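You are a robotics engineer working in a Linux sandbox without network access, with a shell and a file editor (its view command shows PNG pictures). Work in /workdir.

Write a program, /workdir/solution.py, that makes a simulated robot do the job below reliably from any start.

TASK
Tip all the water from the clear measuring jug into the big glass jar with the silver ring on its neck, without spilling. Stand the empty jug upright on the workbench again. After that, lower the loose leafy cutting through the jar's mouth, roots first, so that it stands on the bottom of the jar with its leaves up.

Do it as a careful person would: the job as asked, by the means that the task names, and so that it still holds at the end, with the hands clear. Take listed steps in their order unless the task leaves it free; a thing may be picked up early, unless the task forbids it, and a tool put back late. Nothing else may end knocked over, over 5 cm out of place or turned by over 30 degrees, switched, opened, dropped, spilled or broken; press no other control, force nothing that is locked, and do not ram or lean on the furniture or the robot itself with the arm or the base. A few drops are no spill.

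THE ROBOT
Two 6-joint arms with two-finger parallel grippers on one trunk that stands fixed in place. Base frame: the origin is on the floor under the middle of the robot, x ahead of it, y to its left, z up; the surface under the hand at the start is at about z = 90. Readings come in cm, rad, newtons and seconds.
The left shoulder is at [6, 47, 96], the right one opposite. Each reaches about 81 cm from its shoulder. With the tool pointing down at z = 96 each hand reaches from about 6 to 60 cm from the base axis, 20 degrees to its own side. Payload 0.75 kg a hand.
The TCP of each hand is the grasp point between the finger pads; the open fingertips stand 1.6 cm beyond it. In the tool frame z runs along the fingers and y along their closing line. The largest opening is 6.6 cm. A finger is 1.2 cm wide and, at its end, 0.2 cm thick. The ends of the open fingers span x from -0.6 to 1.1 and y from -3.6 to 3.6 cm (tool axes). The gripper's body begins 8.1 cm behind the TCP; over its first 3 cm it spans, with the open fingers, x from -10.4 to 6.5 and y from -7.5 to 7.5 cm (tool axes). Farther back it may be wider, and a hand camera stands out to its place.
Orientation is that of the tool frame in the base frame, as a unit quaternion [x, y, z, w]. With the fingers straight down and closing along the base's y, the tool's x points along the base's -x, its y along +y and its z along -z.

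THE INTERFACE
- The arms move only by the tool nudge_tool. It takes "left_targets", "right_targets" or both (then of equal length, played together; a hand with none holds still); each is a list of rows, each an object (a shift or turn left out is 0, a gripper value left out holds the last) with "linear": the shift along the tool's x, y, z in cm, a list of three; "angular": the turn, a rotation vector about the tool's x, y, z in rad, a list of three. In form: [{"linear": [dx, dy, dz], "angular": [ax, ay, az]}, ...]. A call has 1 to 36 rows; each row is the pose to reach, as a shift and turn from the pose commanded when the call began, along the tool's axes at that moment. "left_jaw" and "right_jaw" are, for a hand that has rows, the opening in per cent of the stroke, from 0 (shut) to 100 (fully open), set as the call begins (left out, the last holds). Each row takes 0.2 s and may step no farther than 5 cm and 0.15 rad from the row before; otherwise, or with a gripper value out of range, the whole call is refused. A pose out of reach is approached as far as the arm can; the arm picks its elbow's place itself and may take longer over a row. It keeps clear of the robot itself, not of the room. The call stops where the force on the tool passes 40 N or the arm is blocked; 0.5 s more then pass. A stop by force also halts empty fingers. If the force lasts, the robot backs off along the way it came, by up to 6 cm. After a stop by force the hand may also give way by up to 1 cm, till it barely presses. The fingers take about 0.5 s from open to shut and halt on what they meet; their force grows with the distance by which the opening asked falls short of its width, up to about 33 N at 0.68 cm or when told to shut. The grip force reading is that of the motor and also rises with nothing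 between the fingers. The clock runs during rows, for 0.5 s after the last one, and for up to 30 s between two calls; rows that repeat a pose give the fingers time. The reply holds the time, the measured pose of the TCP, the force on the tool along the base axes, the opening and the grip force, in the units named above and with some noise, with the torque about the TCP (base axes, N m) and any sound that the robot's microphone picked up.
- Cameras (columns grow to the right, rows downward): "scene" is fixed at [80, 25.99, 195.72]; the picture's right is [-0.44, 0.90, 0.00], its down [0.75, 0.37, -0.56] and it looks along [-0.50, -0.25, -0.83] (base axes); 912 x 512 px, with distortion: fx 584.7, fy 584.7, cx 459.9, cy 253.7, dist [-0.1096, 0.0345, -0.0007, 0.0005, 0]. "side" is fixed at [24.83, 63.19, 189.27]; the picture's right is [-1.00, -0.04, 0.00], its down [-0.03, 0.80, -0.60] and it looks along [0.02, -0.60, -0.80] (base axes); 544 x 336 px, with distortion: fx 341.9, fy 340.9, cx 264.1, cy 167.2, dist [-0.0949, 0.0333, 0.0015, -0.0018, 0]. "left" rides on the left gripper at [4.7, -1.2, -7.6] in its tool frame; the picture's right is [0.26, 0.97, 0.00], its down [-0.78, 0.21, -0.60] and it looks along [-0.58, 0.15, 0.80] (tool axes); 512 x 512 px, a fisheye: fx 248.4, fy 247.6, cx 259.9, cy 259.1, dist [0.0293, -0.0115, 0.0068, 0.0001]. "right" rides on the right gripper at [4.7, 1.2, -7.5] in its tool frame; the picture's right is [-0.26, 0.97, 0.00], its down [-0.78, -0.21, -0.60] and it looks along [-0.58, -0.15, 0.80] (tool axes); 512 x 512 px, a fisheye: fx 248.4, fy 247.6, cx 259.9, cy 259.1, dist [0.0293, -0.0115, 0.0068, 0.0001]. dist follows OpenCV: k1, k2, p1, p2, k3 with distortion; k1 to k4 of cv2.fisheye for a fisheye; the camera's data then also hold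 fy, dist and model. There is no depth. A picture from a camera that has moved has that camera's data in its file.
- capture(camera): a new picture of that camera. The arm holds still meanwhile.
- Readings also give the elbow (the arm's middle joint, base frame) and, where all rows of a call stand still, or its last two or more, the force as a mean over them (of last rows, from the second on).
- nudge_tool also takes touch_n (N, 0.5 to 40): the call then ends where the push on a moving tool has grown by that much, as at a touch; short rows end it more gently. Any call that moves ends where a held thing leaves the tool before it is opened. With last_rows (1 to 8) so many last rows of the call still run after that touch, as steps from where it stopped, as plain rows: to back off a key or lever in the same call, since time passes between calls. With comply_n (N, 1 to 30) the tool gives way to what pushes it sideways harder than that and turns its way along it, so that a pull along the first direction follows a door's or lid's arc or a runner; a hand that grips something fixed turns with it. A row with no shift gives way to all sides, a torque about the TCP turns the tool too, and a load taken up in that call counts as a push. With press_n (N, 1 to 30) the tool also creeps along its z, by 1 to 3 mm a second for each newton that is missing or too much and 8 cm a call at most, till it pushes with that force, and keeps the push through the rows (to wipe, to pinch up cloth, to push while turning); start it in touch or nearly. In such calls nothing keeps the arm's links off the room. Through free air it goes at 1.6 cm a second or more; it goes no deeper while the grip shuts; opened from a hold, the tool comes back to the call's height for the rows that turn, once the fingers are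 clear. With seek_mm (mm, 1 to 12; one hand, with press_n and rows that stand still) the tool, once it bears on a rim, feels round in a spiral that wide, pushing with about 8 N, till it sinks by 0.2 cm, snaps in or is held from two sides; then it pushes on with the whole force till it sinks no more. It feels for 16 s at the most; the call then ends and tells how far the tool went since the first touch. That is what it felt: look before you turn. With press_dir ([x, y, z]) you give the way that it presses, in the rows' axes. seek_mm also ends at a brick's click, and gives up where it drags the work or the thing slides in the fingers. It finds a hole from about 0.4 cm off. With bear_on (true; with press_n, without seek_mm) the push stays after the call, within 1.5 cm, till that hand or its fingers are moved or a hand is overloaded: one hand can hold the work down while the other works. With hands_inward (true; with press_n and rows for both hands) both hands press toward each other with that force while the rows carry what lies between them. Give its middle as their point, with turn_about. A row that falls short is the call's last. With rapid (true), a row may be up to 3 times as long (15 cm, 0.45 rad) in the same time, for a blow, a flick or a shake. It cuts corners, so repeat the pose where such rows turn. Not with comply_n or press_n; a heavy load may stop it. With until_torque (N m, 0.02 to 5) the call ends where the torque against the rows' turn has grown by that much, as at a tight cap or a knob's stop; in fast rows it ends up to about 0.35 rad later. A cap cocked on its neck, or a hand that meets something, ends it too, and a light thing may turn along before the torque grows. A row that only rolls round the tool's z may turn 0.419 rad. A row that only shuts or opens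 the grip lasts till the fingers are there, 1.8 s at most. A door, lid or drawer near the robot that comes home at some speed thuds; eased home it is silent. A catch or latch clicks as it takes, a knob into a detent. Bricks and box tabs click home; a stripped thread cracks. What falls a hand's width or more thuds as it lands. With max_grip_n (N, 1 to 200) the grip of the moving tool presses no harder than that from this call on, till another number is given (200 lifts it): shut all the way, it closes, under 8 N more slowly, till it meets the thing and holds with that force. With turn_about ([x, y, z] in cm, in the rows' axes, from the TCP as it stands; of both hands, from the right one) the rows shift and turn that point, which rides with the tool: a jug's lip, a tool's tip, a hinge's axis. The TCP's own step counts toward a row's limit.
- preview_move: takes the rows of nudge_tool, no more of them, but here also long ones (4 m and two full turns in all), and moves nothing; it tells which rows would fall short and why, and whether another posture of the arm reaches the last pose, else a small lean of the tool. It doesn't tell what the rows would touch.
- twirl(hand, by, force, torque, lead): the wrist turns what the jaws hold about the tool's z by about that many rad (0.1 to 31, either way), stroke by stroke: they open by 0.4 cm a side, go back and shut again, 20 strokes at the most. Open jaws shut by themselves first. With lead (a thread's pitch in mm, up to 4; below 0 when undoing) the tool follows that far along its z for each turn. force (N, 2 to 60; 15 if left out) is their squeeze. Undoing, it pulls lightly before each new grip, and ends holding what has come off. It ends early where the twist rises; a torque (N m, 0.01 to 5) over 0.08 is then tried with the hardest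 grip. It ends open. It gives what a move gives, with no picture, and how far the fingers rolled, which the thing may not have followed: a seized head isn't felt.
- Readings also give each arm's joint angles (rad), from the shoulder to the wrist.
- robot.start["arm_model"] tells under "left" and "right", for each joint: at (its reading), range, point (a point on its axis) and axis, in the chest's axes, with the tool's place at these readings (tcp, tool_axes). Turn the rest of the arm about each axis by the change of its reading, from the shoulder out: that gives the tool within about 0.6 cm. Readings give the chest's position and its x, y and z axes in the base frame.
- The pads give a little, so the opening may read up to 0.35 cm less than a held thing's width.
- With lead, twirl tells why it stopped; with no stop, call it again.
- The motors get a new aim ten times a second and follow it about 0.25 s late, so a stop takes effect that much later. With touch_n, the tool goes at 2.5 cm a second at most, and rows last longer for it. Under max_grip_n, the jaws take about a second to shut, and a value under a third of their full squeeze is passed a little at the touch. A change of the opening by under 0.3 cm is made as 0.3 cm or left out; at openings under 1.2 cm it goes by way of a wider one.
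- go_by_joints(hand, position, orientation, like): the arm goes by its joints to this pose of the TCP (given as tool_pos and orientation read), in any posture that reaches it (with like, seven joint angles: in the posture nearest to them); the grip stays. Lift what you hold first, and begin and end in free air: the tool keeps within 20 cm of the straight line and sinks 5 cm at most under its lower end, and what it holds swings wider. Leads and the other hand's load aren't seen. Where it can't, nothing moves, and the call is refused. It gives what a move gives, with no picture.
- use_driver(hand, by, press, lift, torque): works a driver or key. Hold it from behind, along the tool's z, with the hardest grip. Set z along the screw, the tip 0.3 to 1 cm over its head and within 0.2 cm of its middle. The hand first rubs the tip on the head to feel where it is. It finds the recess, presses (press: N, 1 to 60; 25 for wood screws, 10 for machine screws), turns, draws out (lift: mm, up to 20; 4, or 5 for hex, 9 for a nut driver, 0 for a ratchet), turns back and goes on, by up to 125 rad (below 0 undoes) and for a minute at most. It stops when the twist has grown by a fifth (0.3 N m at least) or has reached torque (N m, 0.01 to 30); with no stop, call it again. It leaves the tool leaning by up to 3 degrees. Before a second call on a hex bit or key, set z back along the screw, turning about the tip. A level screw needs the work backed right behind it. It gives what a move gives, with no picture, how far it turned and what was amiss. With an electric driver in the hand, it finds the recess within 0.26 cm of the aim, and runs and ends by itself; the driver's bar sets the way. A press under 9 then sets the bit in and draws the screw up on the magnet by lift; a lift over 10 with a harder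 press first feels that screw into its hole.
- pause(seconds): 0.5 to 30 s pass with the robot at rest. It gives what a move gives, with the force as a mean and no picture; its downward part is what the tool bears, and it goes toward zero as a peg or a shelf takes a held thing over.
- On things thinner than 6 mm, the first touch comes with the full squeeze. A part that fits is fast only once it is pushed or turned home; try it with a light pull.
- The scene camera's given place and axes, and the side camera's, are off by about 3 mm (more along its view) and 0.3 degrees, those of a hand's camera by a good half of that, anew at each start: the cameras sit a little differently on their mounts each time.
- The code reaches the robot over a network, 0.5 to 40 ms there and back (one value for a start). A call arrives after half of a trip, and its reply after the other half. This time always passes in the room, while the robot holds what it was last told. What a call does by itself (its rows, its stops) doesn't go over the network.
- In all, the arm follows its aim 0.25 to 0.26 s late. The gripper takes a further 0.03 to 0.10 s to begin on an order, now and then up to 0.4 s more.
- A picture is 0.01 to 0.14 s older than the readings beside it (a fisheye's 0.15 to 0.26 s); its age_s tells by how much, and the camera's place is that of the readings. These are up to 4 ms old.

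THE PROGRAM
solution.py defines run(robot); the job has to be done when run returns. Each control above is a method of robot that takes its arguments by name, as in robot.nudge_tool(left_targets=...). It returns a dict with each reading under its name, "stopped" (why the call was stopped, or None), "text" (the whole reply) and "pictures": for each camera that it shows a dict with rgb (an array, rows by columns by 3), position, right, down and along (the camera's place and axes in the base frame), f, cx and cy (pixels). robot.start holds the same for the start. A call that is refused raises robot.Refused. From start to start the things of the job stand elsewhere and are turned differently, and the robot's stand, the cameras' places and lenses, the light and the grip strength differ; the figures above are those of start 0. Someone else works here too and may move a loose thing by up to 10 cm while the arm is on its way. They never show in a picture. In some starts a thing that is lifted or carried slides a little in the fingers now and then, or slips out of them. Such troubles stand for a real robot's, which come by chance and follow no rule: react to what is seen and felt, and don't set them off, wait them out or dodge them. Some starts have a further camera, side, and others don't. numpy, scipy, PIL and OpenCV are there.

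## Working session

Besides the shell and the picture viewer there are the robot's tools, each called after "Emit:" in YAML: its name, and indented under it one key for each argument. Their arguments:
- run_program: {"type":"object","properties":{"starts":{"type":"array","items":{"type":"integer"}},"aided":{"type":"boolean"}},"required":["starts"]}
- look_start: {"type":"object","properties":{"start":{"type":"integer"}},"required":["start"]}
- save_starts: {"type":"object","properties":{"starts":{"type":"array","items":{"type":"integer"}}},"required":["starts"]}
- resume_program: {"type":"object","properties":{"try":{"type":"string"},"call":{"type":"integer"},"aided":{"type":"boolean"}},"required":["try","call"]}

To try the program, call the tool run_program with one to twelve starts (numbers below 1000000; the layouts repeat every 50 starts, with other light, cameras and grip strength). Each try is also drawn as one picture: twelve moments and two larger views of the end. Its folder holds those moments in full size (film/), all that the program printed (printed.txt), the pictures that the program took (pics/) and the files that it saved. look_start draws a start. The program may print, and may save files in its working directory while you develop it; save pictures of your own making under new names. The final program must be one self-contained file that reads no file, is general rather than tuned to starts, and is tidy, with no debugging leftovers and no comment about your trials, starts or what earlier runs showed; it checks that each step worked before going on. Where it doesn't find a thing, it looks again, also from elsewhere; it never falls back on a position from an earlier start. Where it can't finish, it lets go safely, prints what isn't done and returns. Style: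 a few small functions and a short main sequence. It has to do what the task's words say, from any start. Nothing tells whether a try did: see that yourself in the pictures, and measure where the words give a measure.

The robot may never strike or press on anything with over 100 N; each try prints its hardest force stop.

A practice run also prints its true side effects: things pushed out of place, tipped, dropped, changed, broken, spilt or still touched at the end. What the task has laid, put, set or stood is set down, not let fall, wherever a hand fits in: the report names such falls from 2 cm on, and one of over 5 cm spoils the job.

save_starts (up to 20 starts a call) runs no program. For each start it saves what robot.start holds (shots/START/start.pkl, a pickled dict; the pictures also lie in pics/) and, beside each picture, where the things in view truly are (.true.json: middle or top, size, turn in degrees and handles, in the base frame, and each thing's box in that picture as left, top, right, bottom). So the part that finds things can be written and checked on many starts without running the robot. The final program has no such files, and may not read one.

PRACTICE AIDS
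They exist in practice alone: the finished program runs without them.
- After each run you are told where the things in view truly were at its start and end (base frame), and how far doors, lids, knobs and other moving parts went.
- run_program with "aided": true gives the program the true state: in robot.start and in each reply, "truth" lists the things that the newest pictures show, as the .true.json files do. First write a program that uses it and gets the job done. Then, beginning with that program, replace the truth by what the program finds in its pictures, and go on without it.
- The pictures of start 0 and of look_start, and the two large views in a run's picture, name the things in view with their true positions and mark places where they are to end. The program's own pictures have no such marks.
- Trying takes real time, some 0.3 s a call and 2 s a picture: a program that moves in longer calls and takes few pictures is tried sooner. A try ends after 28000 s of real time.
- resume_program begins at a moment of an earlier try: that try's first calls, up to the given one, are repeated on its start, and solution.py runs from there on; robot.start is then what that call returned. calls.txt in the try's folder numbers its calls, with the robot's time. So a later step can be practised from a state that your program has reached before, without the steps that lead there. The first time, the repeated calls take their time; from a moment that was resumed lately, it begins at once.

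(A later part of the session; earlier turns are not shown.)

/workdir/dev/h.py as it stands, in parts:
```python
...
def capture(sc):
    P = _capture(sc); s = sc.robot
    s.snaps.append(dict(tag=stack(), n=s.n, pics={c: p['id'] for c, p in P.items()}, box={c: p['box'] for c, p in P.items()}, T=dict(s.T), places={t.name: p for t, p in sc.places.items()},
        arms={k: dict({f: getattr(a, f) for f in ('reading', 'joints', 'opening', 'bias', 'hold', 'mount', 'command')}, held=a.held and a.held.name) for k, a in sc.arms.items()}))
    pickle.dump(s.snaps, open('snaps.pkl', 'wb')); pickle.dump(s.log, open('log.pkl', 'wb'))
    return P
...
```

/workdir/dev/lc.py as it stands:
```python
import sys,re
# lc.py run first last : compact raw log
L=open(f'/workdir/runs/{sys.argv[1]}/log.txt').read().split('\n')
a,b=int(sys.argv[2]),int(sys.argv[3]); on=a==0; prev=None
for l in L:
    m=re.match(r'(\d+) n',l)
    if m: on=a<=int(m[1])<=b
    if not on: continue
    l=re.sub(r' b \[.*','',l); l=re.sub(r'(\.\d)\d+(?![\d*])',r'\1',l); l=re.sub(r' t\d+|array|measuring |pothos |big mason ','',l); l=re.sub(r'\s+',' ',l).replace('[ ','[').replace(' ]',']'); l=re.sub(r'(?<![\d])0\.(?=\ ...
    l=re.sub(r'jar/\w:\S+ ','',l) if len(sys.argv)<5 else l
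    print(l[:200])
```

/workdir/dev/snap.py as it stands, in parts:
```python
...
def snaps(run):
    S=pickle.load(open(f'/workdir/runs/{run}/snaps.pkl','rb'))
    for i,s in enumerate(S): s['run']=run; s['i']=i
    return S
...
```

```bash
cd /workdir; cat src/g_plan.py; cat dev/h.py; cat dev/x3.py
```

```text
# ---------------------------------------------------------------- planning

APPROACH, LIFT, HOVER = 7.0, 6.0, 2.5
Plan = namedtuple("Plan", "score arm grasp way joints")
NO_PLAN = Plan(0, None, None, None, None)


class Room:
    """What one arm has to keep clear of. Behind the things the bench may be cluttered."""

    def __init__(self, scene, side, but=None):
        self.side = side
        self.balls = np.vstack([arm.balls() for arm in scene.arms.values() if arm.side != side]
                               + [place_balls(scene.where(thing), thing.balls) for thing in scene.places if thing is not but])
        self.back = max([pose[0, 3] for pose in scene.places.values()], default=35)

    def around(self, balls):
        x, z, radius = balls[..., 0], balls[..., 2], balls[..., 3]
        floor = BENCH + np.clip(x + radius - self.back - 7, 0.5, 11)
        walls = np.min([z - radius - floor, self.back + 22 - x - radius, 160 - z - radius], 0).min(-1)
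        return np.minimum(gap(balls, self.balls), walls)

    def clearance(self, joints, opening):
        balls = arm_balls(self.side, joints, gripper_balls(opening))
        return np.minimum(self.around(balls), gap(balls[..., 6:, :], shoulder_balls(self.side, joints)))


def route(room, start, goal, opening):
    """Joints to pass on a short, clear way; close to its ends, less room will do."""
    rng, share = np.random.default_rng(0), np.linspace(0, 1, 14)[:, None]
    ends = np.array([start, goal])
    tips, least = links(room.side, ends)[2][:, :3, 3], room.clearance(ends, opening) - 0.3
    for wanted, spread in (5, 0), (5, 0.2), (5, 0.4), (5, 0.7), (3.5, 0.4), (3.5, 0.7), (2, 0.4), (2, 0.7):
        vias = start + np.array([[1 / 3], [2 / 3]]) * (goal - start)
        if spread:
            vias = ends + rng.uniform(0, 0.5, (150, 2, 1)) * (ends[::-1] - ends) + rng.normal(0, spread, (150, 2, 6))
        stops = np.insert(np.clip(vias, LOWEST + 0.1, HIGHEST - 0.1).reshape(-1, 2, 6), [0, 2], ends, 1)
        joints = stops[:, :-1, None] + share * np.diff(stops, axis=1)[:, :, None]
        from_ends = norm(links(room.side, joints)[2][..., None, :3, 3] - tips, axis=-1)
        needed = np.minimum((least + 0.2 * from_ends).min(-1), wanted)
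        clear = np.all((room.clearance(joints, opening) >= needed) & (ease_of(joints) >= min(*ease_of(ends), 0)), (1, 2))
        if clear.any():
            stops = min(stops[clear], key=lambda s: norm(np.diff(s, axis=0), axis=1).sum())
            return stops[1:] if spread else stops[-1:]
    raise Trouble(f"no clear way for the {room.side} arm")


def best_plan(scene, thing, grasps, ways, free):
    """The best arm, grasp and way for the thing; grasps and ways are given as (cost, poses).

    The thing itself has to be clear of the room in the slice `free` of its way. Grasps that were tried cost more.
    """
    holder, best = scene.holder(thing), NO_PLAN
    grasps = [(0, inv(holder.hold))] if holder else grasps
    cost = np.add.outer([cost for cost, _ in ways],
                        [cost + 0.5 * sum(grasp is tried for tried in scene.tried) for cost, grasp in grasps])
    tools = np.array([way for _, way in ways])[:, None] @ np.array([grasp for _, grasp in grasps])[:, None]
    tools = np.concatenate([tools[:, :, :1] @ shift(z=0 if holder else -APPROACH), tools], 2)
    for arm in [holder] if holder else scene.arms.values():
        room, joints = Room(scene, arm.side, but=thing), solve(arm.side, tools)
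        bound = np.minimum(ease_of(joints).min(-1) + (0.2 if holder else 0), 1) * np.exp(-cost)
        for w, g in zip(*np.unravel_index(np.argsort(-bound, None)[:600], bound.shape)):
            if bound[w, g] <= best.score:
                break
            load = place_balls(ways[w][1], thing.balls)
            clear = min(room.clearance(joints[w, g], 3.0).min(), room.around(load[free]).min(initial=9) + 1,
                        gap(load, shoulder_balls(arm.side, joints[w, g, 1:])).min())
            score = bound[w, g] * min((clear - (-0.5 if holder else 0.5)) / 2, 1)
            if score > best.score:
                best = Plan(score, arm, grasps[g][1], ways[w][1], joints[w, g])
    return best


def aimed(point, azimuth, dip):
    """The tool at a point, pointing along `azimuth` and down by `dip`, with its camera below the fingers."""
    return shift(*point) @ turn("z", azimuth) @ turn("y", np.pi / 2 + dip)


def handle_grasps():
    """The fingers come from one side, slanted downward, and pinch the flat of the handle's upright bar."""
    return [(np.interp(dip, [5, 20, 35, 50], [0.2, 0, 0.15, 1.3]),
             aimed((9.5, -0.6 * way, min(9.7, 10.9 - dip / 24)), way * np.pi / 2, dip * DEG))
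            for dip, way in product(range(5, 51, 5), (1, -1))]


def top_grasps():
    """The fingers come from above and pinch the top of the handle: enough to slide the jug, not to lift it."""
    return [(abs(dip - 90) / 100, aimed((9.1, 0, 12.4), np.pi, dip * DEG) @ turn("z", roll))
            for dip, roll in product(range(45, 121, 15), (0, np.pi))]


def pouring(jar, bearing, tilt):
    """The jug tipped by `tilt` with its lip over the jar's mouth and its body toward `bearing`."""
    back = np.interp(tilt / DEG, [10, 40, 52], [9.0, 2.8, 1.1])
    above = np.interp(tilt / DEG, [10, 40, 52, 62, 75], [3.5, 4.2, 3.7, 2.9, 2.3])
    return (standing(*jar[:2, 3], bearing) @ shift(back, 0, JAR_HEIGHT + above)
            @ turn("y", -tilt) @ shift(*-LIP))


def carrying(jug, jar, bearing, twist):
    """The jug's way from the bench round the jar to where tipping begins, as it turns by `twist`."""
    end = pouring(jar, bearing, 10 * DEG)
    polar = [complex(*(pose[:2, 3] - jar[:2, 3])) for pose in (jug, end)]
    share = np.linspace(0, 1, POUR.carry - 1)
    spot = polar[0] * (polar[1] / polar[0]) ** share
    height = np.interp(share, [0, 1], [BENCH + LIFT, end[2, 3]])
    across = (shift(jar[0, 3] + spot.real, jar[1, 3] + spot.imag, height)
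              @ turn("z", heading(jug) + share * twist) @ turn("y", -10 * DEG * share))
    return np.concatenate([[jug], across])


def pour_ways(jug, jar):
    tilts = np.linspace(20, 102, 9) * DEG
    return [(abs(twist) / 15, np.concatenate([carrying(jug, jar, heading(jug) + twist, twist),
                                              pouring(jar, heading(jug) + twist, tilts)]))
            for twist in np.arange(-280, 281, 8) * DEG]


def stem_grasps():
    """The fingertips pinch the upright stem below its leaf."""
    return [(abs(dip - 22) / 100 + ((off - 10) / 120) ** 2,
             aimed((-0.08, -0.62, 21.0), (201 + off) * DEG, dip * DEG) @ shift(z=-1))
            for off, dip in product(range(-90, 91, 15), (2, 12, 22, 32))]


def bare_stem_grasps(cost):
    """The fingers pinch the bare stem that bends over: this reaches farther, but holds less firmly."""
    return [(cost, aimed((-9.0, -2.7, 20.4), 9 * DEG, dip * DEG)) for dip in (-10, 5, 20, 35, 50)]


def over_jar(jar, yaw, height):
    """The cutting upright on the jar's axis, with its roots so high above the bench."""
    return standing(*jar[:2, 3], yaw) @ shift(z=height)


def plant_ways(cutting, jar):
    share = np.linspace(0, 1, PLANT.carry - 1)
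    spots = cutting[:2, 3] + share[:, None] * (jar[:2, 3] - cutting[:2, 3])
    heights = np.interp(-norm(spots - jar[:2, 3], axis=1), [-16, -10], [LIFT, JAR_HEIGHT + HOVER])
    return [(abs(twist) / 15, np.concatenate([
        [cutting], standing(*spots.T, heading(cutting) + share * twist) @ shift(z=heights),
        over_jar(jar, heading(cutting) + twist, np.linspace(JAR_HEIGHT, JAR_FLOOR, 5))]))
        for twist in np.arange(-200, 201, 10) * DEG]


# A way reaches the jar after `carry` poses. At pose `key`, the other hand's camera has to see the points `watched`.
Job = namedtuple("Job", "thing grasps loose_grasps ways carry key watched")
POUR = Job(JUG, handle_grasps(), top_grasps(), pour_ways, 14, 18, JUG.lines.points)
PLANT = Job(CUTTING, stem_grasps() + bare_stem_grasps(3.9), stem_grasps() + bare_stem_grasps(1), plant_ways, 11, 10,
            np.vstack([curve(stem[:4], 0.6) for stem in STEMS]))


def job_plan(scene, job, start=None):
    ways = job.ways(scene.where(job.thing) if start is None else start, scene.places[JAR])
    return best_plan(scene, job.thing, job.grasps, ways, slice(1, job.carry))


def shifting_ways(scene, job, least):
    """Ways to turn the thing on the bench and to move it along the row of things, till its job scores over `least`."""
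    start, share, ways = scene.places[job.thing], np.linspace(0, 1, 10), []
    others = np.vstack([place_balls(pose, thing.balls) for thing, pose in scene.places.items() if thing is not job.thing])
    front = min(pose[0, 3] for pose in scene.places.values()) - start[0, 3]
    heights = np.interp(share, [0, 0.1, 0.9, 1], [0, 1, 1, 0]) * (0.2 if job.thing.heavy else 2.0)
    for x, y, twist in product({0, front}, np.arange(-20, 11, 5) * np.sign(start[1, 3]),
                               np.array([-130, -90, -60, -35, 0, 35, 60, 90, 130]) * DEG):
        way = shift(x * share, y * share, heights) @ start @ turn("z", twist * share)
        gaps = gap(place_balls(way, job.thing.balls), others)
        score = job_plan(scene, job, way[-1]).score if gaps.min() >= min(gaps[0], 1.5) else 0
        if score > least:
            ways.append((np.hypot(x, y) / 12 + abs(twist) / 3 - np.log(score), way))
    return ways


def lookout(scene, arm, points, hiding, busy):
    """Joints from which this hand's camera sees the points past `hiding` balls, and keeps off `busy` balls."""
    room, target = Room(scene, arm.side), (points.min(0) + points.max(0)) / 2
    room.balls = np.vstack([room.balls, busy.reshape(-1, 4)])
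    azimuth, dip, distance, roll, off = grid(np.arange(0, 360, 15) * DEG, np.array([25, 38, 50, 62]) * DEG,
                                             [26, 33, 41], [0, np.pi], np.array([5, 18, 40]) * DEG)
    tools = aimed(target, azimuth, dip) @ shift(z=-distance) @ turn("z", roll) @ turn("y", off) @ shift(*-arm.mount[:3, 3])
    eyes, joints = tools @ arm.mount, solve(arm.side, tools[:, None])[:, 0]
    crossing = norm(np.cross((eyes[:, :3, 3] - target) / distance[:, None], scene.eye - target), axis=1) / norm(scene.eye - target)
    cost = distance / 40 + off / 3 + abs(dip - 50 * DEG) + (1 - crossing)
    best, bound = (0, arm.joints), np.minimum(ease_of(joints), 1) * np.exp(-cost)
    for i in np.argsort(-bound):
        if bound[i] <= best[0]:
            break
        balls, local = arm_balls(arm.side, joints[i], gripper_balls(STROKE)), place(inv(eyes[i]), points)
        seen = np.mean(unhidden(eyes[i, :3, 3], points, np.vstack([balls, hiding])) & (local[:, 2] > 0.6 * norm(local, axis=1)))
        score = bound[i] * min((room.clearance(joints[i], STROKE) - 2.5) / 2, 1)
        score *= seen ** 3 * (0.1 + unhidden(scene.eye, points, balls).mean()) / 1.1
        if score > best[0]:
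            best = score, joints[i]
    return best[1]




# ---- debugging harness
import pickle, time, inspect
np.set_printoptions(precision=2, suppress=True, linewidth=220)
NAMES = {JUG: 'measuring jug', JAR: 'big mason jar', CUTTING: 'pothos cutting'}
OFF = {JUG: (-1.5, 0, 0), JAR: (0, 0, 0), CUTTING: (4.55, 1.97, 0)}
MID = {JUG: 7.22, JAR: 8.7, CUTTING: 13.9}
def tpose(T, th, prior=None):
    t = T[NAMES[th]]
    if prior is None: return standing(t['centre'][0], t['centre'][1], 0 if th is JAR else t['yaw'] * DEG) @ shift(*OFF[th]) @ shift(z=t['foot_top_z'][0] - 90)
    c = -np.array(OFF[th], float) + [0, 0, MID[th]]
    def res(v):
        p = prior @ from_vector(v); r = list((place(p, c[None])[0] - t['centre']) / .03) + [(lean(p) / DEG - t['tilt']) / .5] + list(v[3:] / DEG / [1.0 if th is JUG else 5, 5, 5])
        if t['tilt'] < 60 and th is not JAR: r.append(wrap(heading(p) - t['yaw'] * DEG) / DEG / .5)
        if th is JUG: r += list((place(p, np.array([[9.6, 0, 8.0]]))[0] - t['handles'][0]) / .05)
        return r
    return prior @ from_vector(least_squares(res, np.full(6, 1e-3)).x)
def vec(p): v = to_vector(p); return np.r_[v[:3], v[3:] / DEG]
def sup(sights): return ' '.join(f'{t.name[:3]}/{c[0]}:{s.support:.2f}*{s.shown:.1f}' for (t, c), s in sights.items() if s.shown > .05)
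def stack(): return '>'.join(f.function for f in inspect.stack()[::-1] if f.function in ('pour', 'plant', 'stand_jug', 'fetch', 'grip', 'put_back', 'survey', 'let_go', 'turn_round'))
def say(*a): print(*a, file=open('log.txt', 'a'))
class Spy:
    def __init__(s, robot):
        s.r = robot; s.start = robot.start; s.Refused = robot.Refused; s.T = {}; s.n = 0; s.t = 0; s.see(robot.start); s.shots = {c: 0 for c in robot.start['pictures']}; s.snaps = []; s.log = []
    def see(s, r):
        for t in r.get('truth', []):
            if t['name'] in NAMES.values():
                old = s.T.get(t['name']); s.T[t['name']] = t
                if old and norm(np.subtract(old['centre'], t['centre'])) > .25 and not (SC and SC[0].holder({v: k for k, v in NAMES.items()}[t['name']])): say('  !! moved', s.n, t['name'], old['centre'], old['yaw'], '->', t['centre'], t['yaw'], 'tilt', t['tilt'])
        s.t = r.get('t', s.t)
    def __getattr__(s, k):
        def f(**a):
            s.n += 1; r = getattr(s.r, k)(**a); s.see(r)
            for c, p in r.get('pictures', {}).items():
                s.shots[c] = s.shots.get(c, 0) + 1; p['id'] = (c, s.shots[c]); p['box'] = {t['name']: t.get('box') for t in r.get('truth', []) if t['name'] in NAMES.values()}
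            s.log.append((k, a, {x: y for x, y in r.items() if x not in ('pictures', 'truth', 'text')}))
            extra = [l for l in r['text'].split('\n') if not l.startswith(('left_', 'right_', 't:', 'chest', 'left joints allow', 'right joints allow', 'taken', 'stops so far'))]
            if extra: say('  !! call', s.n, k, stack(), extra)
            return r
        return f
SC = []; _capture, _keep, _run, _init, _plan = Scene.capture, Look.keep, run, Scene.__init__, best_plan
def init(sc, robot): _init(sc, robot); SC.append(sc)
def capture(sc):
    P = _capture(sc); s = sc.robot
    s.snaps.append(dict(tag=stack(), n=s.n, pics={c: p['id'] for c, p in P.items()}, box={c: p['box'] for c, p in P.items()}, T=dict(s.T), places={t.name: p for t, p in sc.places.items()},
        arms={k: dict({f: getattr(a, f) for f in ('reading', 'joints', 'opening', 'bias', 'hold', 'mount', 'command')}, held=a.held and a.held.name) for k, a in sc.arms.items()}))
    pickle.dump(s.snaps, open('snaps.pkl', 'wb')); pickle.dump(s.log, open('log.pkl', 'wb'))
    return P
def keep(look):
    sc = look.scene; s = sc.robot; th = list(look.frames)[-1]; arm = look.frames[th].parent and sc.holder(th); before = sc.where(th) if arm else None
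    cheat = CHEAT and th is not CUTTING
    if not cheat: _keep(look)
    est = look.frames[th].pose(); txt = f'{len(s.snaps) - 1} n{s.n} t{s.t:.0f} {stack()} {sup(look.sights)} ev {look.evidence(th):.1f}'
    if NAMES[th] in s.T and NAMES[JAR] in s.T and JAR in look.frames:
        jar, tj = look.frames[JAR].pose()[:3, 3], tpose(s.T, JAR)[:3, 3]
        if arm:
            tr = tpose(s.T, th, before if th is JUG else est); pt = (LIP if th is JUG else np.zeros(3))[None]; rel = place(tr, pt)[0] - tj
            txt += f' | tilt {lean(tr) / DEG:.0f} true {rel} err {place(est, pt)[0] - jar - rel} was {place(before, pt)[0] - sc.places[JAR][:3, 3] - rel} rot {vec(inv(tr) @ est)[3:].round()} w {arm.opening}'
        else: txt += f' | err {vec(inv(tpose(s.T, th)) @ est)[[0, 1, 2, 5]]} jar {(jar - tj)[:2]}'
    txt += ' b ' + ' '.join(str(vec(inv(a.reading) @ look.hands[k].pose()).round(1)) for k, a in sc.arms.items() if look.hands[k].error.any() and (not arm or a is arm))
    say(txt)
    if cheat:
        for t in look.frames:
            if not sc.holder(t): sc.places[t] = tpose(s.T, t)
    return look
def best_plan(*a):
    p = _plan(*a)
    if 'shifting_ways' not in [f.function for f in inspect.stack()]: say('  plan', a[1].name, round(float(p.score), 2), p.score and (p.arm.side, p.grasp[:3, 3], round(-np.arcsin(p.grasp[2, 2]) / DEG), round(heading(p.way[-1] @ turn('y', lean(p.way[-1]))) / DEG)))
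    return p
Scene.__init__, Scene.capture, Look.keep = init, capture, keep
if CHEAT:
    _cameras = Look.cameras
    Look.cameras = lambda look, th: list(look.views) if th is not CUTTING and 'find' not in [f.function for f in inspect.stack()] else _cameras(look, th)
_release = release
def release(sc, arm):
    s = sc.robot; th = arm.held
    if th and NAMES[th] in s.T: say('  release', th.name, 'est z %.2f' % (sc.where(th)[2, 3] - 90), 'true', s.T[NAMES[th]]['foot_top_z'][0] - 90, 'tilt', s.T[NAMES[th]]['tilt'], 'Fz', [r[arm.side + '_ft_force'][2] for k, a, r in s.log[-14:] if k == 'nudge_tool'])
    _release(sc, arm)
if 'plant' in MODE:
    def pour(scene): survey(scene, [JAR, JUG, CUTTING])
    def stand_jug(scene): pass
if 'moved' in MODE:
    _fetch, _post, DONE = fetch, post_lookout, set()
    def fake(scene, th, key, away=None):
        if key in DONE: return
        DONE.add(key); rng = np.random.default_rng(int(scene.places[JAR][0, 3] * 10) + len(DONE))
        for _ in range(200):
            a = rng.uniform(0, 6.28); p = shift(*(rng.uniform(4, 10) * np.array([np.cos(a), np.sin(a)]))) @ scene.places[th] @ turn('z', 0 if th is JAR else rng.uniform(-.5, .5))
            if 28 < p[0, 3] < 52 and all(gap(place_balls(p, th.balls), place_balls(scene.where(t), t.balls)) > 2 for t in scene.places if t is not th):
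                if away is None or norm((scene.places[th] - away)[:2, 3]) > norm((p - away)[:2, 3]) - 2: break
        say('  !! FAKE', th.name, (scene.places[th] - p)[:2, 3]); scene.places[th] = p
    def fetch(scene, job):
        fake(scene, job.thing, job.thing.name, shift(*SHOULDER['left' if job is POUR else 'right'])); return _fetch(scene, job)
    def post_lookout(scene, job, plan):
        _post(scene, job, plan)
    _job_plan = job_plan
    def job_plan(scene, job, start=None):
        if scene.holder(job.thing): fake(scene, JAR, job.thing.name + 'jar')
        return _job_plan(scene, job, start)
def run(robot):
    t = time.time(); spy = Spy(robot); _run(spy); say('end', spy.n, 't', spy.t, 'real', round(time.time() - t), [(t['centre'], t['yaw'], t['tilt']) for t in spy.T.values()])
import pickle,sys
# x3.py wait cuts... : replay call 94 of 025_start63 in pieces
log=pickle.load(open('/workdir/runs/025_start63/log.pkl','rb'))
src=open('/workdir/src/a_geometry.py').read(); cuts=[0]+[int(x) for x in sys.argv[2:]]
open('/workdir/solution.py','w').write(src+'''
import time
ROWS=%r
def run(robot):
    time.sleep(%s)
    P=[np.eye(4)]+[from_vector(r['linear']+r['angular']) for r in ROWS]
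    for a,b in %r:
        r=robot.nudge_tool(left_targets=[dict(linear=v[:3].tolist(),angular=v[3:].tolist()) for v in to_vector(inv(P[a])@np.array(P[a+1:b+1]))])
        for c in 'scene','right': robot.capture(camera=c)
'''%(log[93][1]['left_targets'],sys.argv[1],list(zip(cuts,cuts[1:]))))
```

```bash
cd /workdir; ls runs | tail -8; python dev/x3.py 4 17; cat runs/025_start63/calls.txt | sed -n 80,110p | cut -c1-160
```

```text
025_start59
025_start60
025_start61
025_start63
025_start76
026_start63
027_start63
028_start63
80 142.2 s nudge_tool
81 144.6 s nudge_tool
82 146.7 s nudge_tool
83 147.8 s pause
84 147.8 s capture
85 147.8 s capture
86 147.9 s capture
87 152.0 s nudge_tool
88 154.2 s nudge_tool
89 156.3 s nudge_tool
90 157.3 s pause
91 157.4 s capture
92 157.4 s capture
93 157.5 s capture
94 174.3 s nudge_tool
95 176.7 s nudge_tool
96 179.0 s nudge_tool
97 180.0 s pause
98 180.1 s capture
99 180.1 s capture
100 180.2 s capture
101 183.8 s nudge_tool
102 186.2 s nudge_tool
103 188.5 s nudge_tool
104 190.6 s nudge_tool
105 192.8 s nudge_tool
106 193.8 s pause
107 193.8 s capture
108 193.9 s capture
109 193.9 s capture
110 209.1 s pause
```

Emit:
resume_program:
  try: "025_start63"
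  call: 93
  aided: true

```text
start 63: the program ran to its end; ended at 166 s after 3 calls; force stops 0; side effects: jug tipped; jug is still touched; picture: runs/029_start63/film.png
truly, at the start (base frame, cm): measuring jug middle [38.0, 30.2, 97.2], turned 6.0 degrees; big mason jar middle [43.8, 6.5, 98.7], turned -80.0 degrees; workbench top top [63.5, -18.0, 90.0], turned -90.0 degrees; pothos cutting middle [41.0, -23.0, 103.9], turned -47.0 degrees; mason jar top [43.8, 6.5, 90.4], turned -80.0 degrees; bottle opener middle [40.5, 60.4, 90.6], turned -146.0 degrees; pliers middle [56.4, -44.1, 90.8], turned -90.0 degrees; case clip middle [52.8, 62.1, 91.3], turned to -0.0 degrees (shut 0.0, open 90.0); kitchen scale tare button middle [58.9, 31.5, 91.9], slid to -0.0 (shut 0.0, open 0.2); second drone motor middle [56.7, -26.2, 91.9], turned to -0.0 degrees (shut 0.0, open 360.0); sponge middle [63.0, -53.5, 91.6]; 9 mm heat-shrink tube middle [61.2, 57.9, 90.6], turned -90.0 degrees; 9 mm heat-shrink tube middle [61.1, 58.9, 90.6], turned -90.0 degrees; 9 mm heat-shrink tube middle [61.1, 59.9, 90.6], turned -90.0 degrees; 9 mm heat-shrink tube middle [61.2, 60.9, 90.6], turned -90.0 degrees; 9 mm heat-shrink tube middle [61.2, 61.9, 90.6], turned -90.0 degrees
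truly, at the end (base frame, cm): measuring jug middle [48.7, 15.7, 117.7], turned 64.0 degrees; big mason jar middle [43.8, 6.5, 98.7], turned -80.0 degrees; workbench top top [63.5, -18.0, 90.0], turned -90.0 degrees; pothos cutting middle [41.0, -23.0, 103.9], turned -47.0 degrees; mason jar top [43.8, 6.5, 90.4], turned -80.0 degrees; jar ring middle [43.8, 6.5, 106.6], turned -80.0 degrees; pack C yellow plug middle [65.0, 16.8, 101.0], turned 5.0 degrees; red battery lead middle [64.8, 12.6, 100.0]; black battery lead middle [65.3, 12.5, 100.3]; pack C white balance plug middle [66.0, 14.8, 97.8], turned 0.0 degrees; battery pack middle [65.0, 10.0, 93.7], turned -90.0 degrees; second drone motor middle [56.7, -26.2, 91.9], turned to -0.0 degrees (shut 0.0, open 360.0); pack checker middle [61.2, 20.0, 91.3], turned -90.0 degrees; frame screw middle [86.6, 10.6, 121.4], turned -79.0 degrees; 9 mm heat-shrink tube middle [59.7, 25.0, 90.4], turned -93.0 degrees; 9 mm heat-shrink tube middle [58.5, 26.7, 90.4], turned -85.0 degrees
truly, parts that move: case clip turns from 0 (shut) to 90 (open) degrees: -0 at the start, -0 to -0 on the way, -0 at the end; kitchen scale tare button slides from 0 (shut) to 2 (open) mm: -0 at the start, -0 to -0 on the way, -0 at the end; second drone motor turns from 0 (shut) to 360 (open) degrees: -0 at the start, -0 to -0 on the way, -0 at the end
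```

```bash
cd /workdir; python dev/x3.py 9 17
```

```text
(no output)
```

Emit:
resume_program:
  try: "025_start63"
  call: 93
  aided: true

```text
start 63: the program ran to its end; ended at 171 s after 3 calls; force stops 0; side effects: jug tipped; jug is still touched; something was spilt; picture: runs/030_start63/film.png
truly, at the start (base frame, cm): measuring jug middle [38.0, 30.2, 97.2], turned 6.0 degrees; big mason jar middle [43.8, 6.5, 98.7], turned -80.0 degrees; workbench top top [63.5, -18.0, 90.0], turned -90.0 degrees; pothos cutting middle [41.0, -23.0, 103.9], turned -47.0 degrees; mason jar top [43.8, 6.5, 90.4], turned -80.0 degrees; bottle opener middle [40.5, 60.4, 90.6], turned -146.0 degrees; pliers middle [56.4, -44.1, 90.8], turned -90.0 degrees; case clip middle [52.8, 62.1, 91.3], turned to -0.0 degrees (shut 0.0, open 90.0); kitchen scale tare button middle [58.9, 31.5, 91.9], slid to -0.0 (shut 0.0, open 0.2); second drone motor middle [56.7, -26.2, 91.9], turned to -0.0 degrees (shut 0.0, open 360.0); sponge middle [63.0, -53.5, 91.6]; 9 mm heat-shrink tube middle [61.2, 57.9, 90.6], turned -90.0 degrees; 9 mm heat-shrink tube middle [61.1, 58.9, 90.6], turned -90.0 degrees; 9 mm heat-shrink tube middle [61.1, 59.9, 90.6], turned -90.0 degrees; 9 mm heat-shrink tube middle [61.2, 60.9, 90.6], turned -90.0 degrees; 9 mm heat-shrink tube middle [61.2, 61.9, 90.6], turned -90.0 degrees
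truly, at the end (base frame, cm): measuring jug middle [48.8, 15.8, 117.7], turned 64.0 degrees; big mason jar middle [43.8, 6.5, 98.7], turned -80.0 degrees; workbench top top [63.5, -18.0, 90.0], turned -90.0 degrees; pothos cutting middle [41.0, -23.0, 103.9], turned -47.0 degrees; mason jar top [43.8, 6.5, 90.4], turned -80.0 degrees; jar ring middle [43.8, 6.5, 106.6], turned -80.0 degrees; pack C yellow plug middle [65.0, 16.8, 101.0], turned 5.0 degrees; red battery lead middle [64.8, 12.6, 100.0]; black battery lead middle [65.3, 12.5, 100.3]; pack C white balance plug middle [66.0, 14.8, 97.8], turned 0.0 degrees; battery pack middle [65.0, 10.0, 93.7], turned -90.0 degrees; second drone motor middle [56.7, -26.2, 91.9], turned to -0.0 degrees (shut 0.0, open 360.0); pack checker middle [61.2, 20.0, 91.3], turned -90.0 degrees; frame screw middle [86.6, 14.1, 121.4], turned -89.0 degrees; frame screw middle [86.6, 10.6, 121.4], turned -79.0 degrees; 9 mm heat-shrink tube middle [59.7, 25.0, 90.4], turned -93.0 degrees
truly, parts that move: case clip turns from 0 (shut) to 90 (open) degrees: -0 at the start, -0 to -0 on the way, -0 at the end; kitchen scale tare button slides from 0 (shut) to 2 (open) mm: -0 at the start, -0 to -0 on the way, -0 at the end; second drone motor turns from 0 (shut) to 360 (open) degrees: -0 at the start, -0 to -0 on the way, -0 at the end
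```

```bash
cd /workdir; cat runs/030_start63/printed.txt | cut -c1-400; cat runs/027_start63/printed.txt | cut -c1-400; cat runs/026_start63/printed.txt | cut -c1-400; ls runs/030_start63 runs/030_start63/film; python dev/lc.py 025_start63 0 0 2>/dev/null | head -3; grep -n "pour" runs/025_start63/log.txt | tail -12 | cut -c1-260
```

```text
159.4 [48.74, 15.96, 125.62] [0.902, 0.047, 0.0, 1.429, -1.285, 0.841, 0.173]
160.5 [48.68, 15.92, 126.03] [0.908, 0.052, 0.0, 1.41, -1.281, 0.86, 0.141]
161.5 [48.76, 15.75, 126.04] [0.909, 0.061, 0.0, 1.395, -1.272, 0.869, 0.112]
162.6 [48.66, 15.53, 126.12] [0.92, 0.073, 0.0, 1.372, -1.262, 0.894, 0.079]
163.6 [48.74, 15.37, 126.19] [0.922, 0.082, 0.0, 1.356, -1.255, 0.901, 0.049]
164.7 [48.73, 15.2, 126.15] [0.927, 0.091, 0.0, 1.342, -1.25, 0.918, 0.035]
shot None
174.6 [48.67, 15.28, 126.13]
shot None
177.1 [48.78, 13.56, 125.01]
shot None
179.6 [48.24, 12.91, 125.84]
shot None
runs/030_start63:
calls.txt
film
film.png
pics
printed.txt
solution.py

runs/030_start63/film:
00_157s.png
01_157s.png
02_170s.png
03_170s.png
04_170s.png
05_170s.png
06_170s.png
07_170s.png
08_170s.png
09_170s.png
10_171s.png
11_171s.png
0 n8 pour>survey ev 5.4 | err [-.8 .1 -0. -.7] jar [-.8 .1]
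0 n8 pour>survey jug/s:.86*1.0 jug/l:.74*1.0 jug/r:.66*1.0 ev 4.1 | err [-.3 .1 -.0 -.1] jar [-.2 .0]
0 n8 pour>survey cut/s:.87*.7 cut/l:.78*1.0 cut/r:.97*.9 ev 3.7 | err [-.3 -.1 -.0 .6] jar [-.3 .0]
11:6 n48 t91 pour>fetch jar/s:1.00*1.0 jar/r:0.80*1.0 jug/s:0.82*1.0 jug/l:0.91*0.2 jug/r:0.64*1.0 ev 2.6 | tilt 6 true [-14.68  23.65  19.41] err [-0.07  0.16 -0.16] was [-0.18  0.15  0.02] rot [-1.  0. -1.] w 0.81 b [ 1.  -0.3 -0.2 -1.6  2.5 -1.1]
12:7 n53 t97 pour>fetch jar/s:1.00*1.0 jar/l:0.00*0.4 jar/r:0.76*1.0 jug/s:0.78*0.9 jug/l:0.73*0.2 jug/r:0.64*1.0 ev 2.0 | tilt 6 true [-4.22 17.6  20.2 ] err [-0.13  0.54 -0.2 ] was [ 0.17 -0.05  0.06] rot [-1.  0. -3.] w 0.81 b [ 0.7 -0.3 -0.2 -1.8  2.   0.3
13:7 n53 t97 pour>fetch jar/s:1.00*1.0 jar/l:0.37*0.8 jar/r:0.66*1.0 jug/s:0.76*1.0 jug/l:0.69*0.2 jug/r:0.10*1.0 ev 1.2 | tilt 6 true [-4.26 17.66 20.2 ] err [-0.27  0.31  0.06] was [-0.01  0.28 -0.21] rot [-0.  0. -3.] w 0.81 b [ 0.6 -0.4 -0.3 -0.9  1.   0. 
14:8 n58 t117 pour>fetch jar/s:1.00*1.0 jar/r:0.87*1.0 jug/s:0.70*0.9 jug/l:0.72*0.2 jug/r:0.67*0.9 ev 1.3 | tilt 12 true [ 5.25  7.38 19.77] err [-0.18 -0.07 -0.05] was [-0.7   0.03  0.22] rot [ 1. -0. -1.] w 0.81 b [ 0.5 -0.3 -0.6 -2.4  0.9  1.3]
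15:9 n65 t124 pour jar/s:1.00*1.0 jar/r:0.94*1.0 jug/s:0.83*0.9 jug/l:0.90*0.2 jug/r:0.64*1.0 ev 1.7 | tilt 23 true [ 3.82  5.38 21.25] err [-0.15  0.01 -0.12] was [ 0.02 -0.09 -0.07] rot [ 1.  0. -0.] w 0.81 b [ 0.4 -0.2 -0.6 -2.7 -0.2 -0.2]
16:10 n72 t132 pour jar/s:1.00*1.0 jar/r:0.95*1.0 jug/s:0.81*0.7 jug/l:0.81*0.2 jug/r:0.63*0.9 ev 1.4 | tilt 34 true [ 2.65  3.41 21.6 ] err [-0.44 -0.   -0.02] was [-0.38  0.02 -0.25] rot [-0.  0. -1.] w 0.81 b [ 0.3 -0.1 -0.6 -1.8  1.2 -0.9]
17:11 n79 t139 pour jar/s:1.00*1.0 jar/r:0.98*1.0 jug/s:0.76*0.6 jug/l:0.86*0.2 jug/r:0.66*0.9 ev 1.4 | tilt 47 true [ 1.51  1.65 21.84] err [-0.09  0.31 -0.2 ] was [-0.66 -0.19 -0.04] rot [ 1. -1. -1.] w 0.81 b [ 0.6  0.3 -0.4 -3.2  2.6  1. ]
18:12 n86 t148 pour jar/s:1.00*1.0 jar/r:0.99*1.0 jug/s:0.57*0.5 jug/l:0.91*0.2 jug/r:0.71*0.8 ev 1.3 | tilt 57 true [ 0.65  0.37 20.85] err [-0.21  1.05 -0.66] was [ 0.18  0.26 -0.22] rot [ 1. -3. -5.] w 0.81 b [ 0.5  0.3 -0.1 -2.1  4.7  2.5]
19:13 n93 t157 pour jar/s:1.00*1.0 jar/r:0.99*1.0 jug/s:0.80*0.5 jug/l:0.83*0.2 jug/r:0.79*0.9 ev 1.5 | tilt 67 true [ 0.77 -0.18 20.85] err [ 0.03  0.24 -0.28] was [-0.4   1.47 -0.75] rot [-3.  1.  1.] w 0.81 b [ 0.8  0.  -0.3 -1.5  4.   0.4]
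20:13 n93 t157 pour jar/s:1.00*1.0 jar/r:0.98*1.0 jug/s:0.74*0.6 jug/l:0.72*0.2 jug/r:0.78*0.9 ev 1.5 | tilt 67 true [ 0.44  0.01 20.83] err [ 0.22  0.11 -0.18] was [ 0.41 -0.01 -0.26] rot [-0.  0.  0.] w 0.81 b [ 1.   0.2 -0.3 -1.8  3.6  0.5]
21:14 n100 t180 pour jar/s:1.00*1.0 jar/r:0.92*1.0 jug/s:0.70*0.6 jug/l:0.81*0.2 jug/r:0.64*0.9 ev 1.4 | tilt 82 true [ 0.52  0.87 19.95] err [ 0.26  0.18 -0.21] was [ 0.19  0.33 -0.17] rot [ 1. -1.  0.] w 0.78 b [ 0.4  0.2 -0.5 -2.1  0.6 -0.4]
22:15 n109 t194 pour jar/s:0.98*0.7 jar/r:0.75*1.0 jug/s:0.46*0.7 jug/l:0.65*0.2 jug/r:0.67*0.9 ev 1.0 | tilt 101 true [ 0.35  0.78 19.91] err [-0.42 -0.26  1.62] was [-0.25 -0.44 -0.12] rot [ 1. -3. -0.] w 0.78 b [ 0.4  1.9 -0.7 -4.6  0.7  2.2]
```

View /workdir/runs/030_start63/film.png

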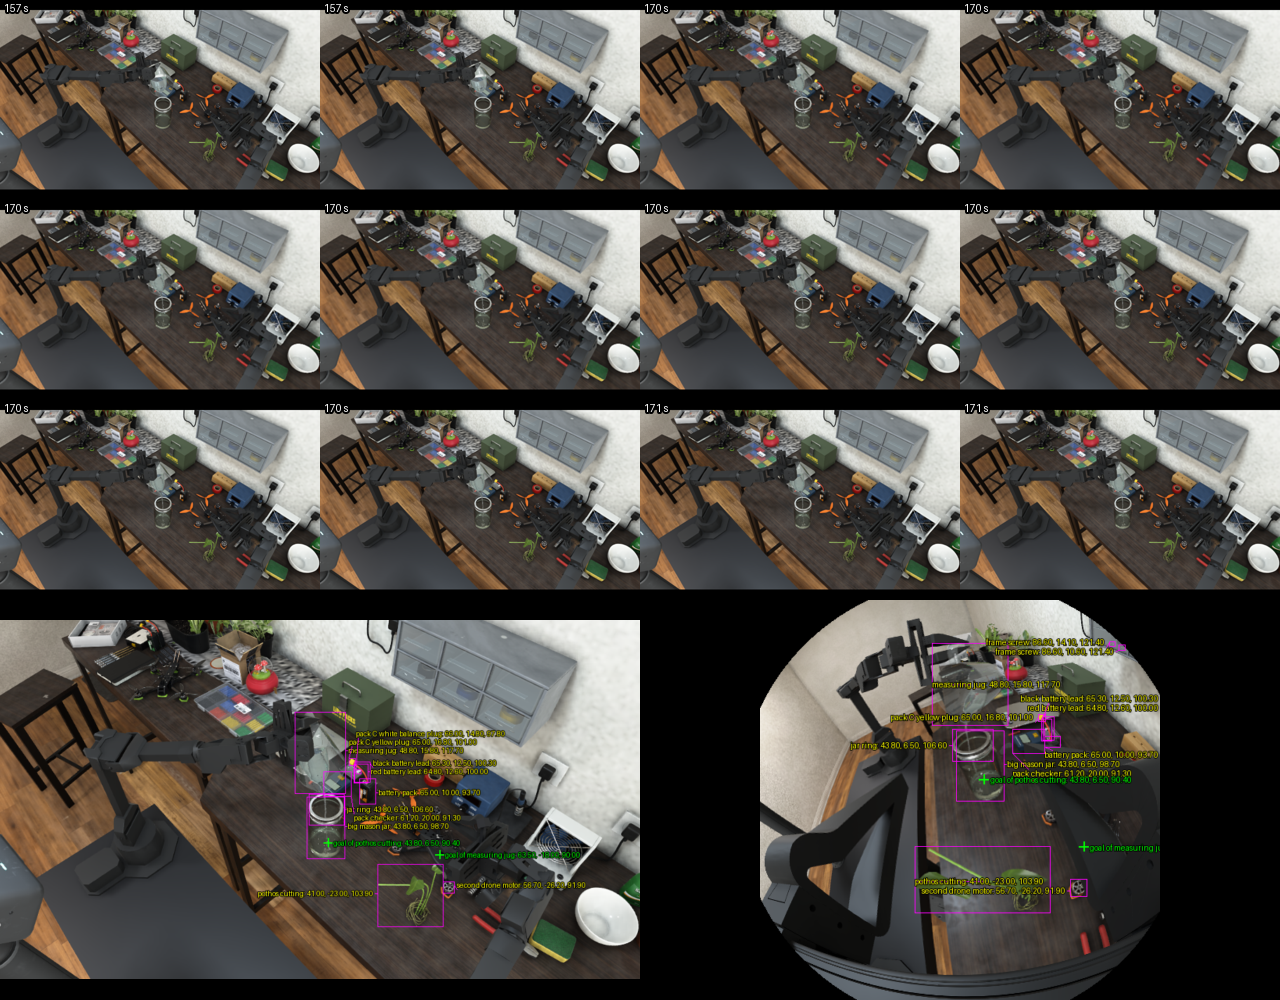

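```bash
cd /workdir; cat > solution.py <<'E'
def run(robot):
    for _ in range(3):
        robot.pause(seconds=9)
        robot.capture(camera='right')
E
```

```text
(no output)
```

Emit:
resume_program:
  try: "025_start63"
  call: 93
  aided: true

```text
start 63: the program ran to its end; ended at 186 s after 6 calls; force stops 0; side effects: jug tipped; spilled 42 ml or g; jug is still touched; something was spilt; picture: runs/031_start63/film.png
truly, at the start (base frame, cm): measuring jug middle [38.0, 30.2, 97.2], turned 6.0 degrees; big mason jar middle [43.8, 6.5, 98.7], turned -80.0 degrees; workbench top top [63.5, -18.0, 90.0], turned -90.0 degrees; pothos cutting middle [41.0, -23.0, 103.9], turned -47.0 degrees; mason jar top [43.8, 6.5, 90.4], turned -80.0 degrees; bottle opener middle [40.5, 60.4, 90.6], turned -146.0 degrees; pliers middle [56.4, -44.1, 90.8], turned -90.0 degrees; case clip middle [52.8, 62.1, 91.3], turned to -0.0 degrees (shut 0.0, open 90.0); kitchen scale tare button middle [58.9, 31.5, 91.9], slid to -0.0 (shut 0.0, open 0.2); second drone motor middle [56.7, -26.2, 91.9], turned to -0.0 degrees (shut 0.0, open 360.0); sponge middle [63.0, -53.5, 91.6]; 9 mm heat-shrink tube middle [61.2, 57.9, 90.6], turned -90.0 degrees; 9 mm heat-shrink tube middle [61.1, 58.9, 90.6], turned -90.0 degrees; 9 mm heat-shrink tube middle [61.1, 59.9, 90.6], turned -90.0 degrees; 9 mm heat-shrink tube middle [61.2, 60.9, 90.6], turned -90.0 degrees; 9 mm heat-shrink tube middle [61.2, 61.9, 90.6], turned -90.0 degrees
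truly, at the end (base frame, cm): measuring jug middle [49.2, 15.2, 116.7], turned 73.0 degrees; big mason jar middle [43.8, 6.5, 98.7], turned -80.0 degrees; workbench top top [63.5, -18.0, 90.0], turned -90.0 degrees; pothos cutting middle [41.0, -23.0, 103.9], turned -47.0 degrees; mason jar top [43.8, 6.5, 90.4], turned -80.0 degrees; jar ring middle [43.8, 6.5, 106.6], turned -80.0 degrees; pack C yellow plug middle [65.0, 16.8, 101.0], turned 5.0 degrees; red battery lead middle [64.8, 12.6, 100.0]; black battery lead middle [65.3, 12.5, 100.3]; pack C white balance plug middle [66.0, 14.8, 97.8], turned 0.0 degrees; battery pack middle [65.0, 10.0, 93.7], turned -90.0 degrees; pack checker middle [61.2, 20.0, 91.3], turned -90.0 degrees; second drone motor middle [56.7, -26.2, 91.9], turned to -0.0 degrees (shut 0.0, open 360.0); 9 mm heat-shrink tube middle [59.7, 25.0, 90.4], turned -93.0 degrees; 9 mm heat-shrink tube middle [58.5, 26.7, 90.4], turned -85.0 degrees; frame screw middle [86.6, 14.1, 121.4], turned -89.0 degrees
truly, parts that move: case clip turns from 0 (shut) to 90 (open) degrees: -0 at the start, -0 to -0 on the way, -0 at the end; kitchen scale tare button slides from 0 (shut) to 2 (open) mm: -0 at the start, -0 to -0 on the way, -0 at the end; second drone motor turns from 0 (shut) to 360 (open) degrees: -0 at the start, -0 to -0 on the way, -0 at the end
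```

```bash
cd /workdir; ls runs/031_start63/pics runs/031_start63/film; python - <<'E'
import pickle
S=pickle.load(open('runs/025_start63/snaps.pkl','rb'))
for s in S[10:16]: print(s['n'], s['T']['measuring jug'])
E
python - <<'E'
import cv2,glob,numpy as np
fs=sorted(glob.glob('/workdir/runs/031_start63/pics/*right.png'))
ims=[cv2.resize(cv2.imread(f)[30:260,170:400],None,fx=2,fy=2,interpolation=cv2.INTER_CUBIC) for f in fs]
print(fs)
cv2.imwrite('/tmp/a.png',np.hstack(ims))
E
```

```text
runs/031_start63/film:
00_157s.png
01_157s.png
02_167s.png
03_167s.png
04_167s.png
05_177s.png
06_177s.png
07_186s.png
08_186s.png
09_186s.png
10_186s.png
11_186s.png

runs/031_start63/pics:
112_right.json
112_right.png
115_right.json
115_right.png
118_right.json
118_right.png
121_right.json
121_right.png
72 {'name': 'measuring jug', 'centre': [52.3, 19.4, 110.5], 'size': [17.3, 12.0, 14.5], 'yaw': 59.0, 'tilt': 35, 'foot_top_z': [99.4, 121.5], 'handles': [[55.5, 24.7, 115.6]]}
79 {'name': 'measuring jug', 'centre': [51.0, 17.7, 113.1], 'size': [17.3, 12.0, 14.5], 'yaw': 61.0, 'tilt': 47, 'foot_top_z': [101.7, 124.6], 'handles': [[53.4, 22.1, 119.5]]}
86 {'name': 'measuring jug', 'centre': [50.1, 16.0, 114.1], 'size': [17.3, 12.0, 14.5], 'yaw': 59.0, 'tilt': 57, 'foot_top_z': [102.8, 125.4], 'handles': [[52.0, 19.2, 121.2]]}
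93 {'name': 'measuring jug', 'centre': [49.3, 15.1, 115.9], 'size': [17.3, 12.0, 14.5], 'yaw': 71.0, 'tilt': 68, 'foot_top_z': [104.6, 127.3], 'handles': [[50.0, 17.6, 123.6]]}
100 {'name': 'measuring jug', 'centre': [48.7, 14.4, 117.5], 'size': [17.3, 12.0, 14.5], 'yaw': 59.0, 'tilt': 83, 'foot_top_z': [108.0, 127.0], 'handles': [[48.9, 14.7, 125.5]]}
109 {'name': 'measuring jug', 'centre': [47.1, 11.9, 119.7], 'size': [17.3, 12.0, 14.5], 'yaw': -124.0, 'tilt': 101, 'foot_top_z': [109.8, 129.6], 'handles': [[45.9, 10.0, 127.4]]}
['/workdir/runs/031_start63/pics/112_right.png', '/workdir/runs/031_start63/pics/115_right.png', '/workdir/runs/031_start63/pics/118_right.png', '/workdir/runs/031_start63/pics/121_right.png']
```

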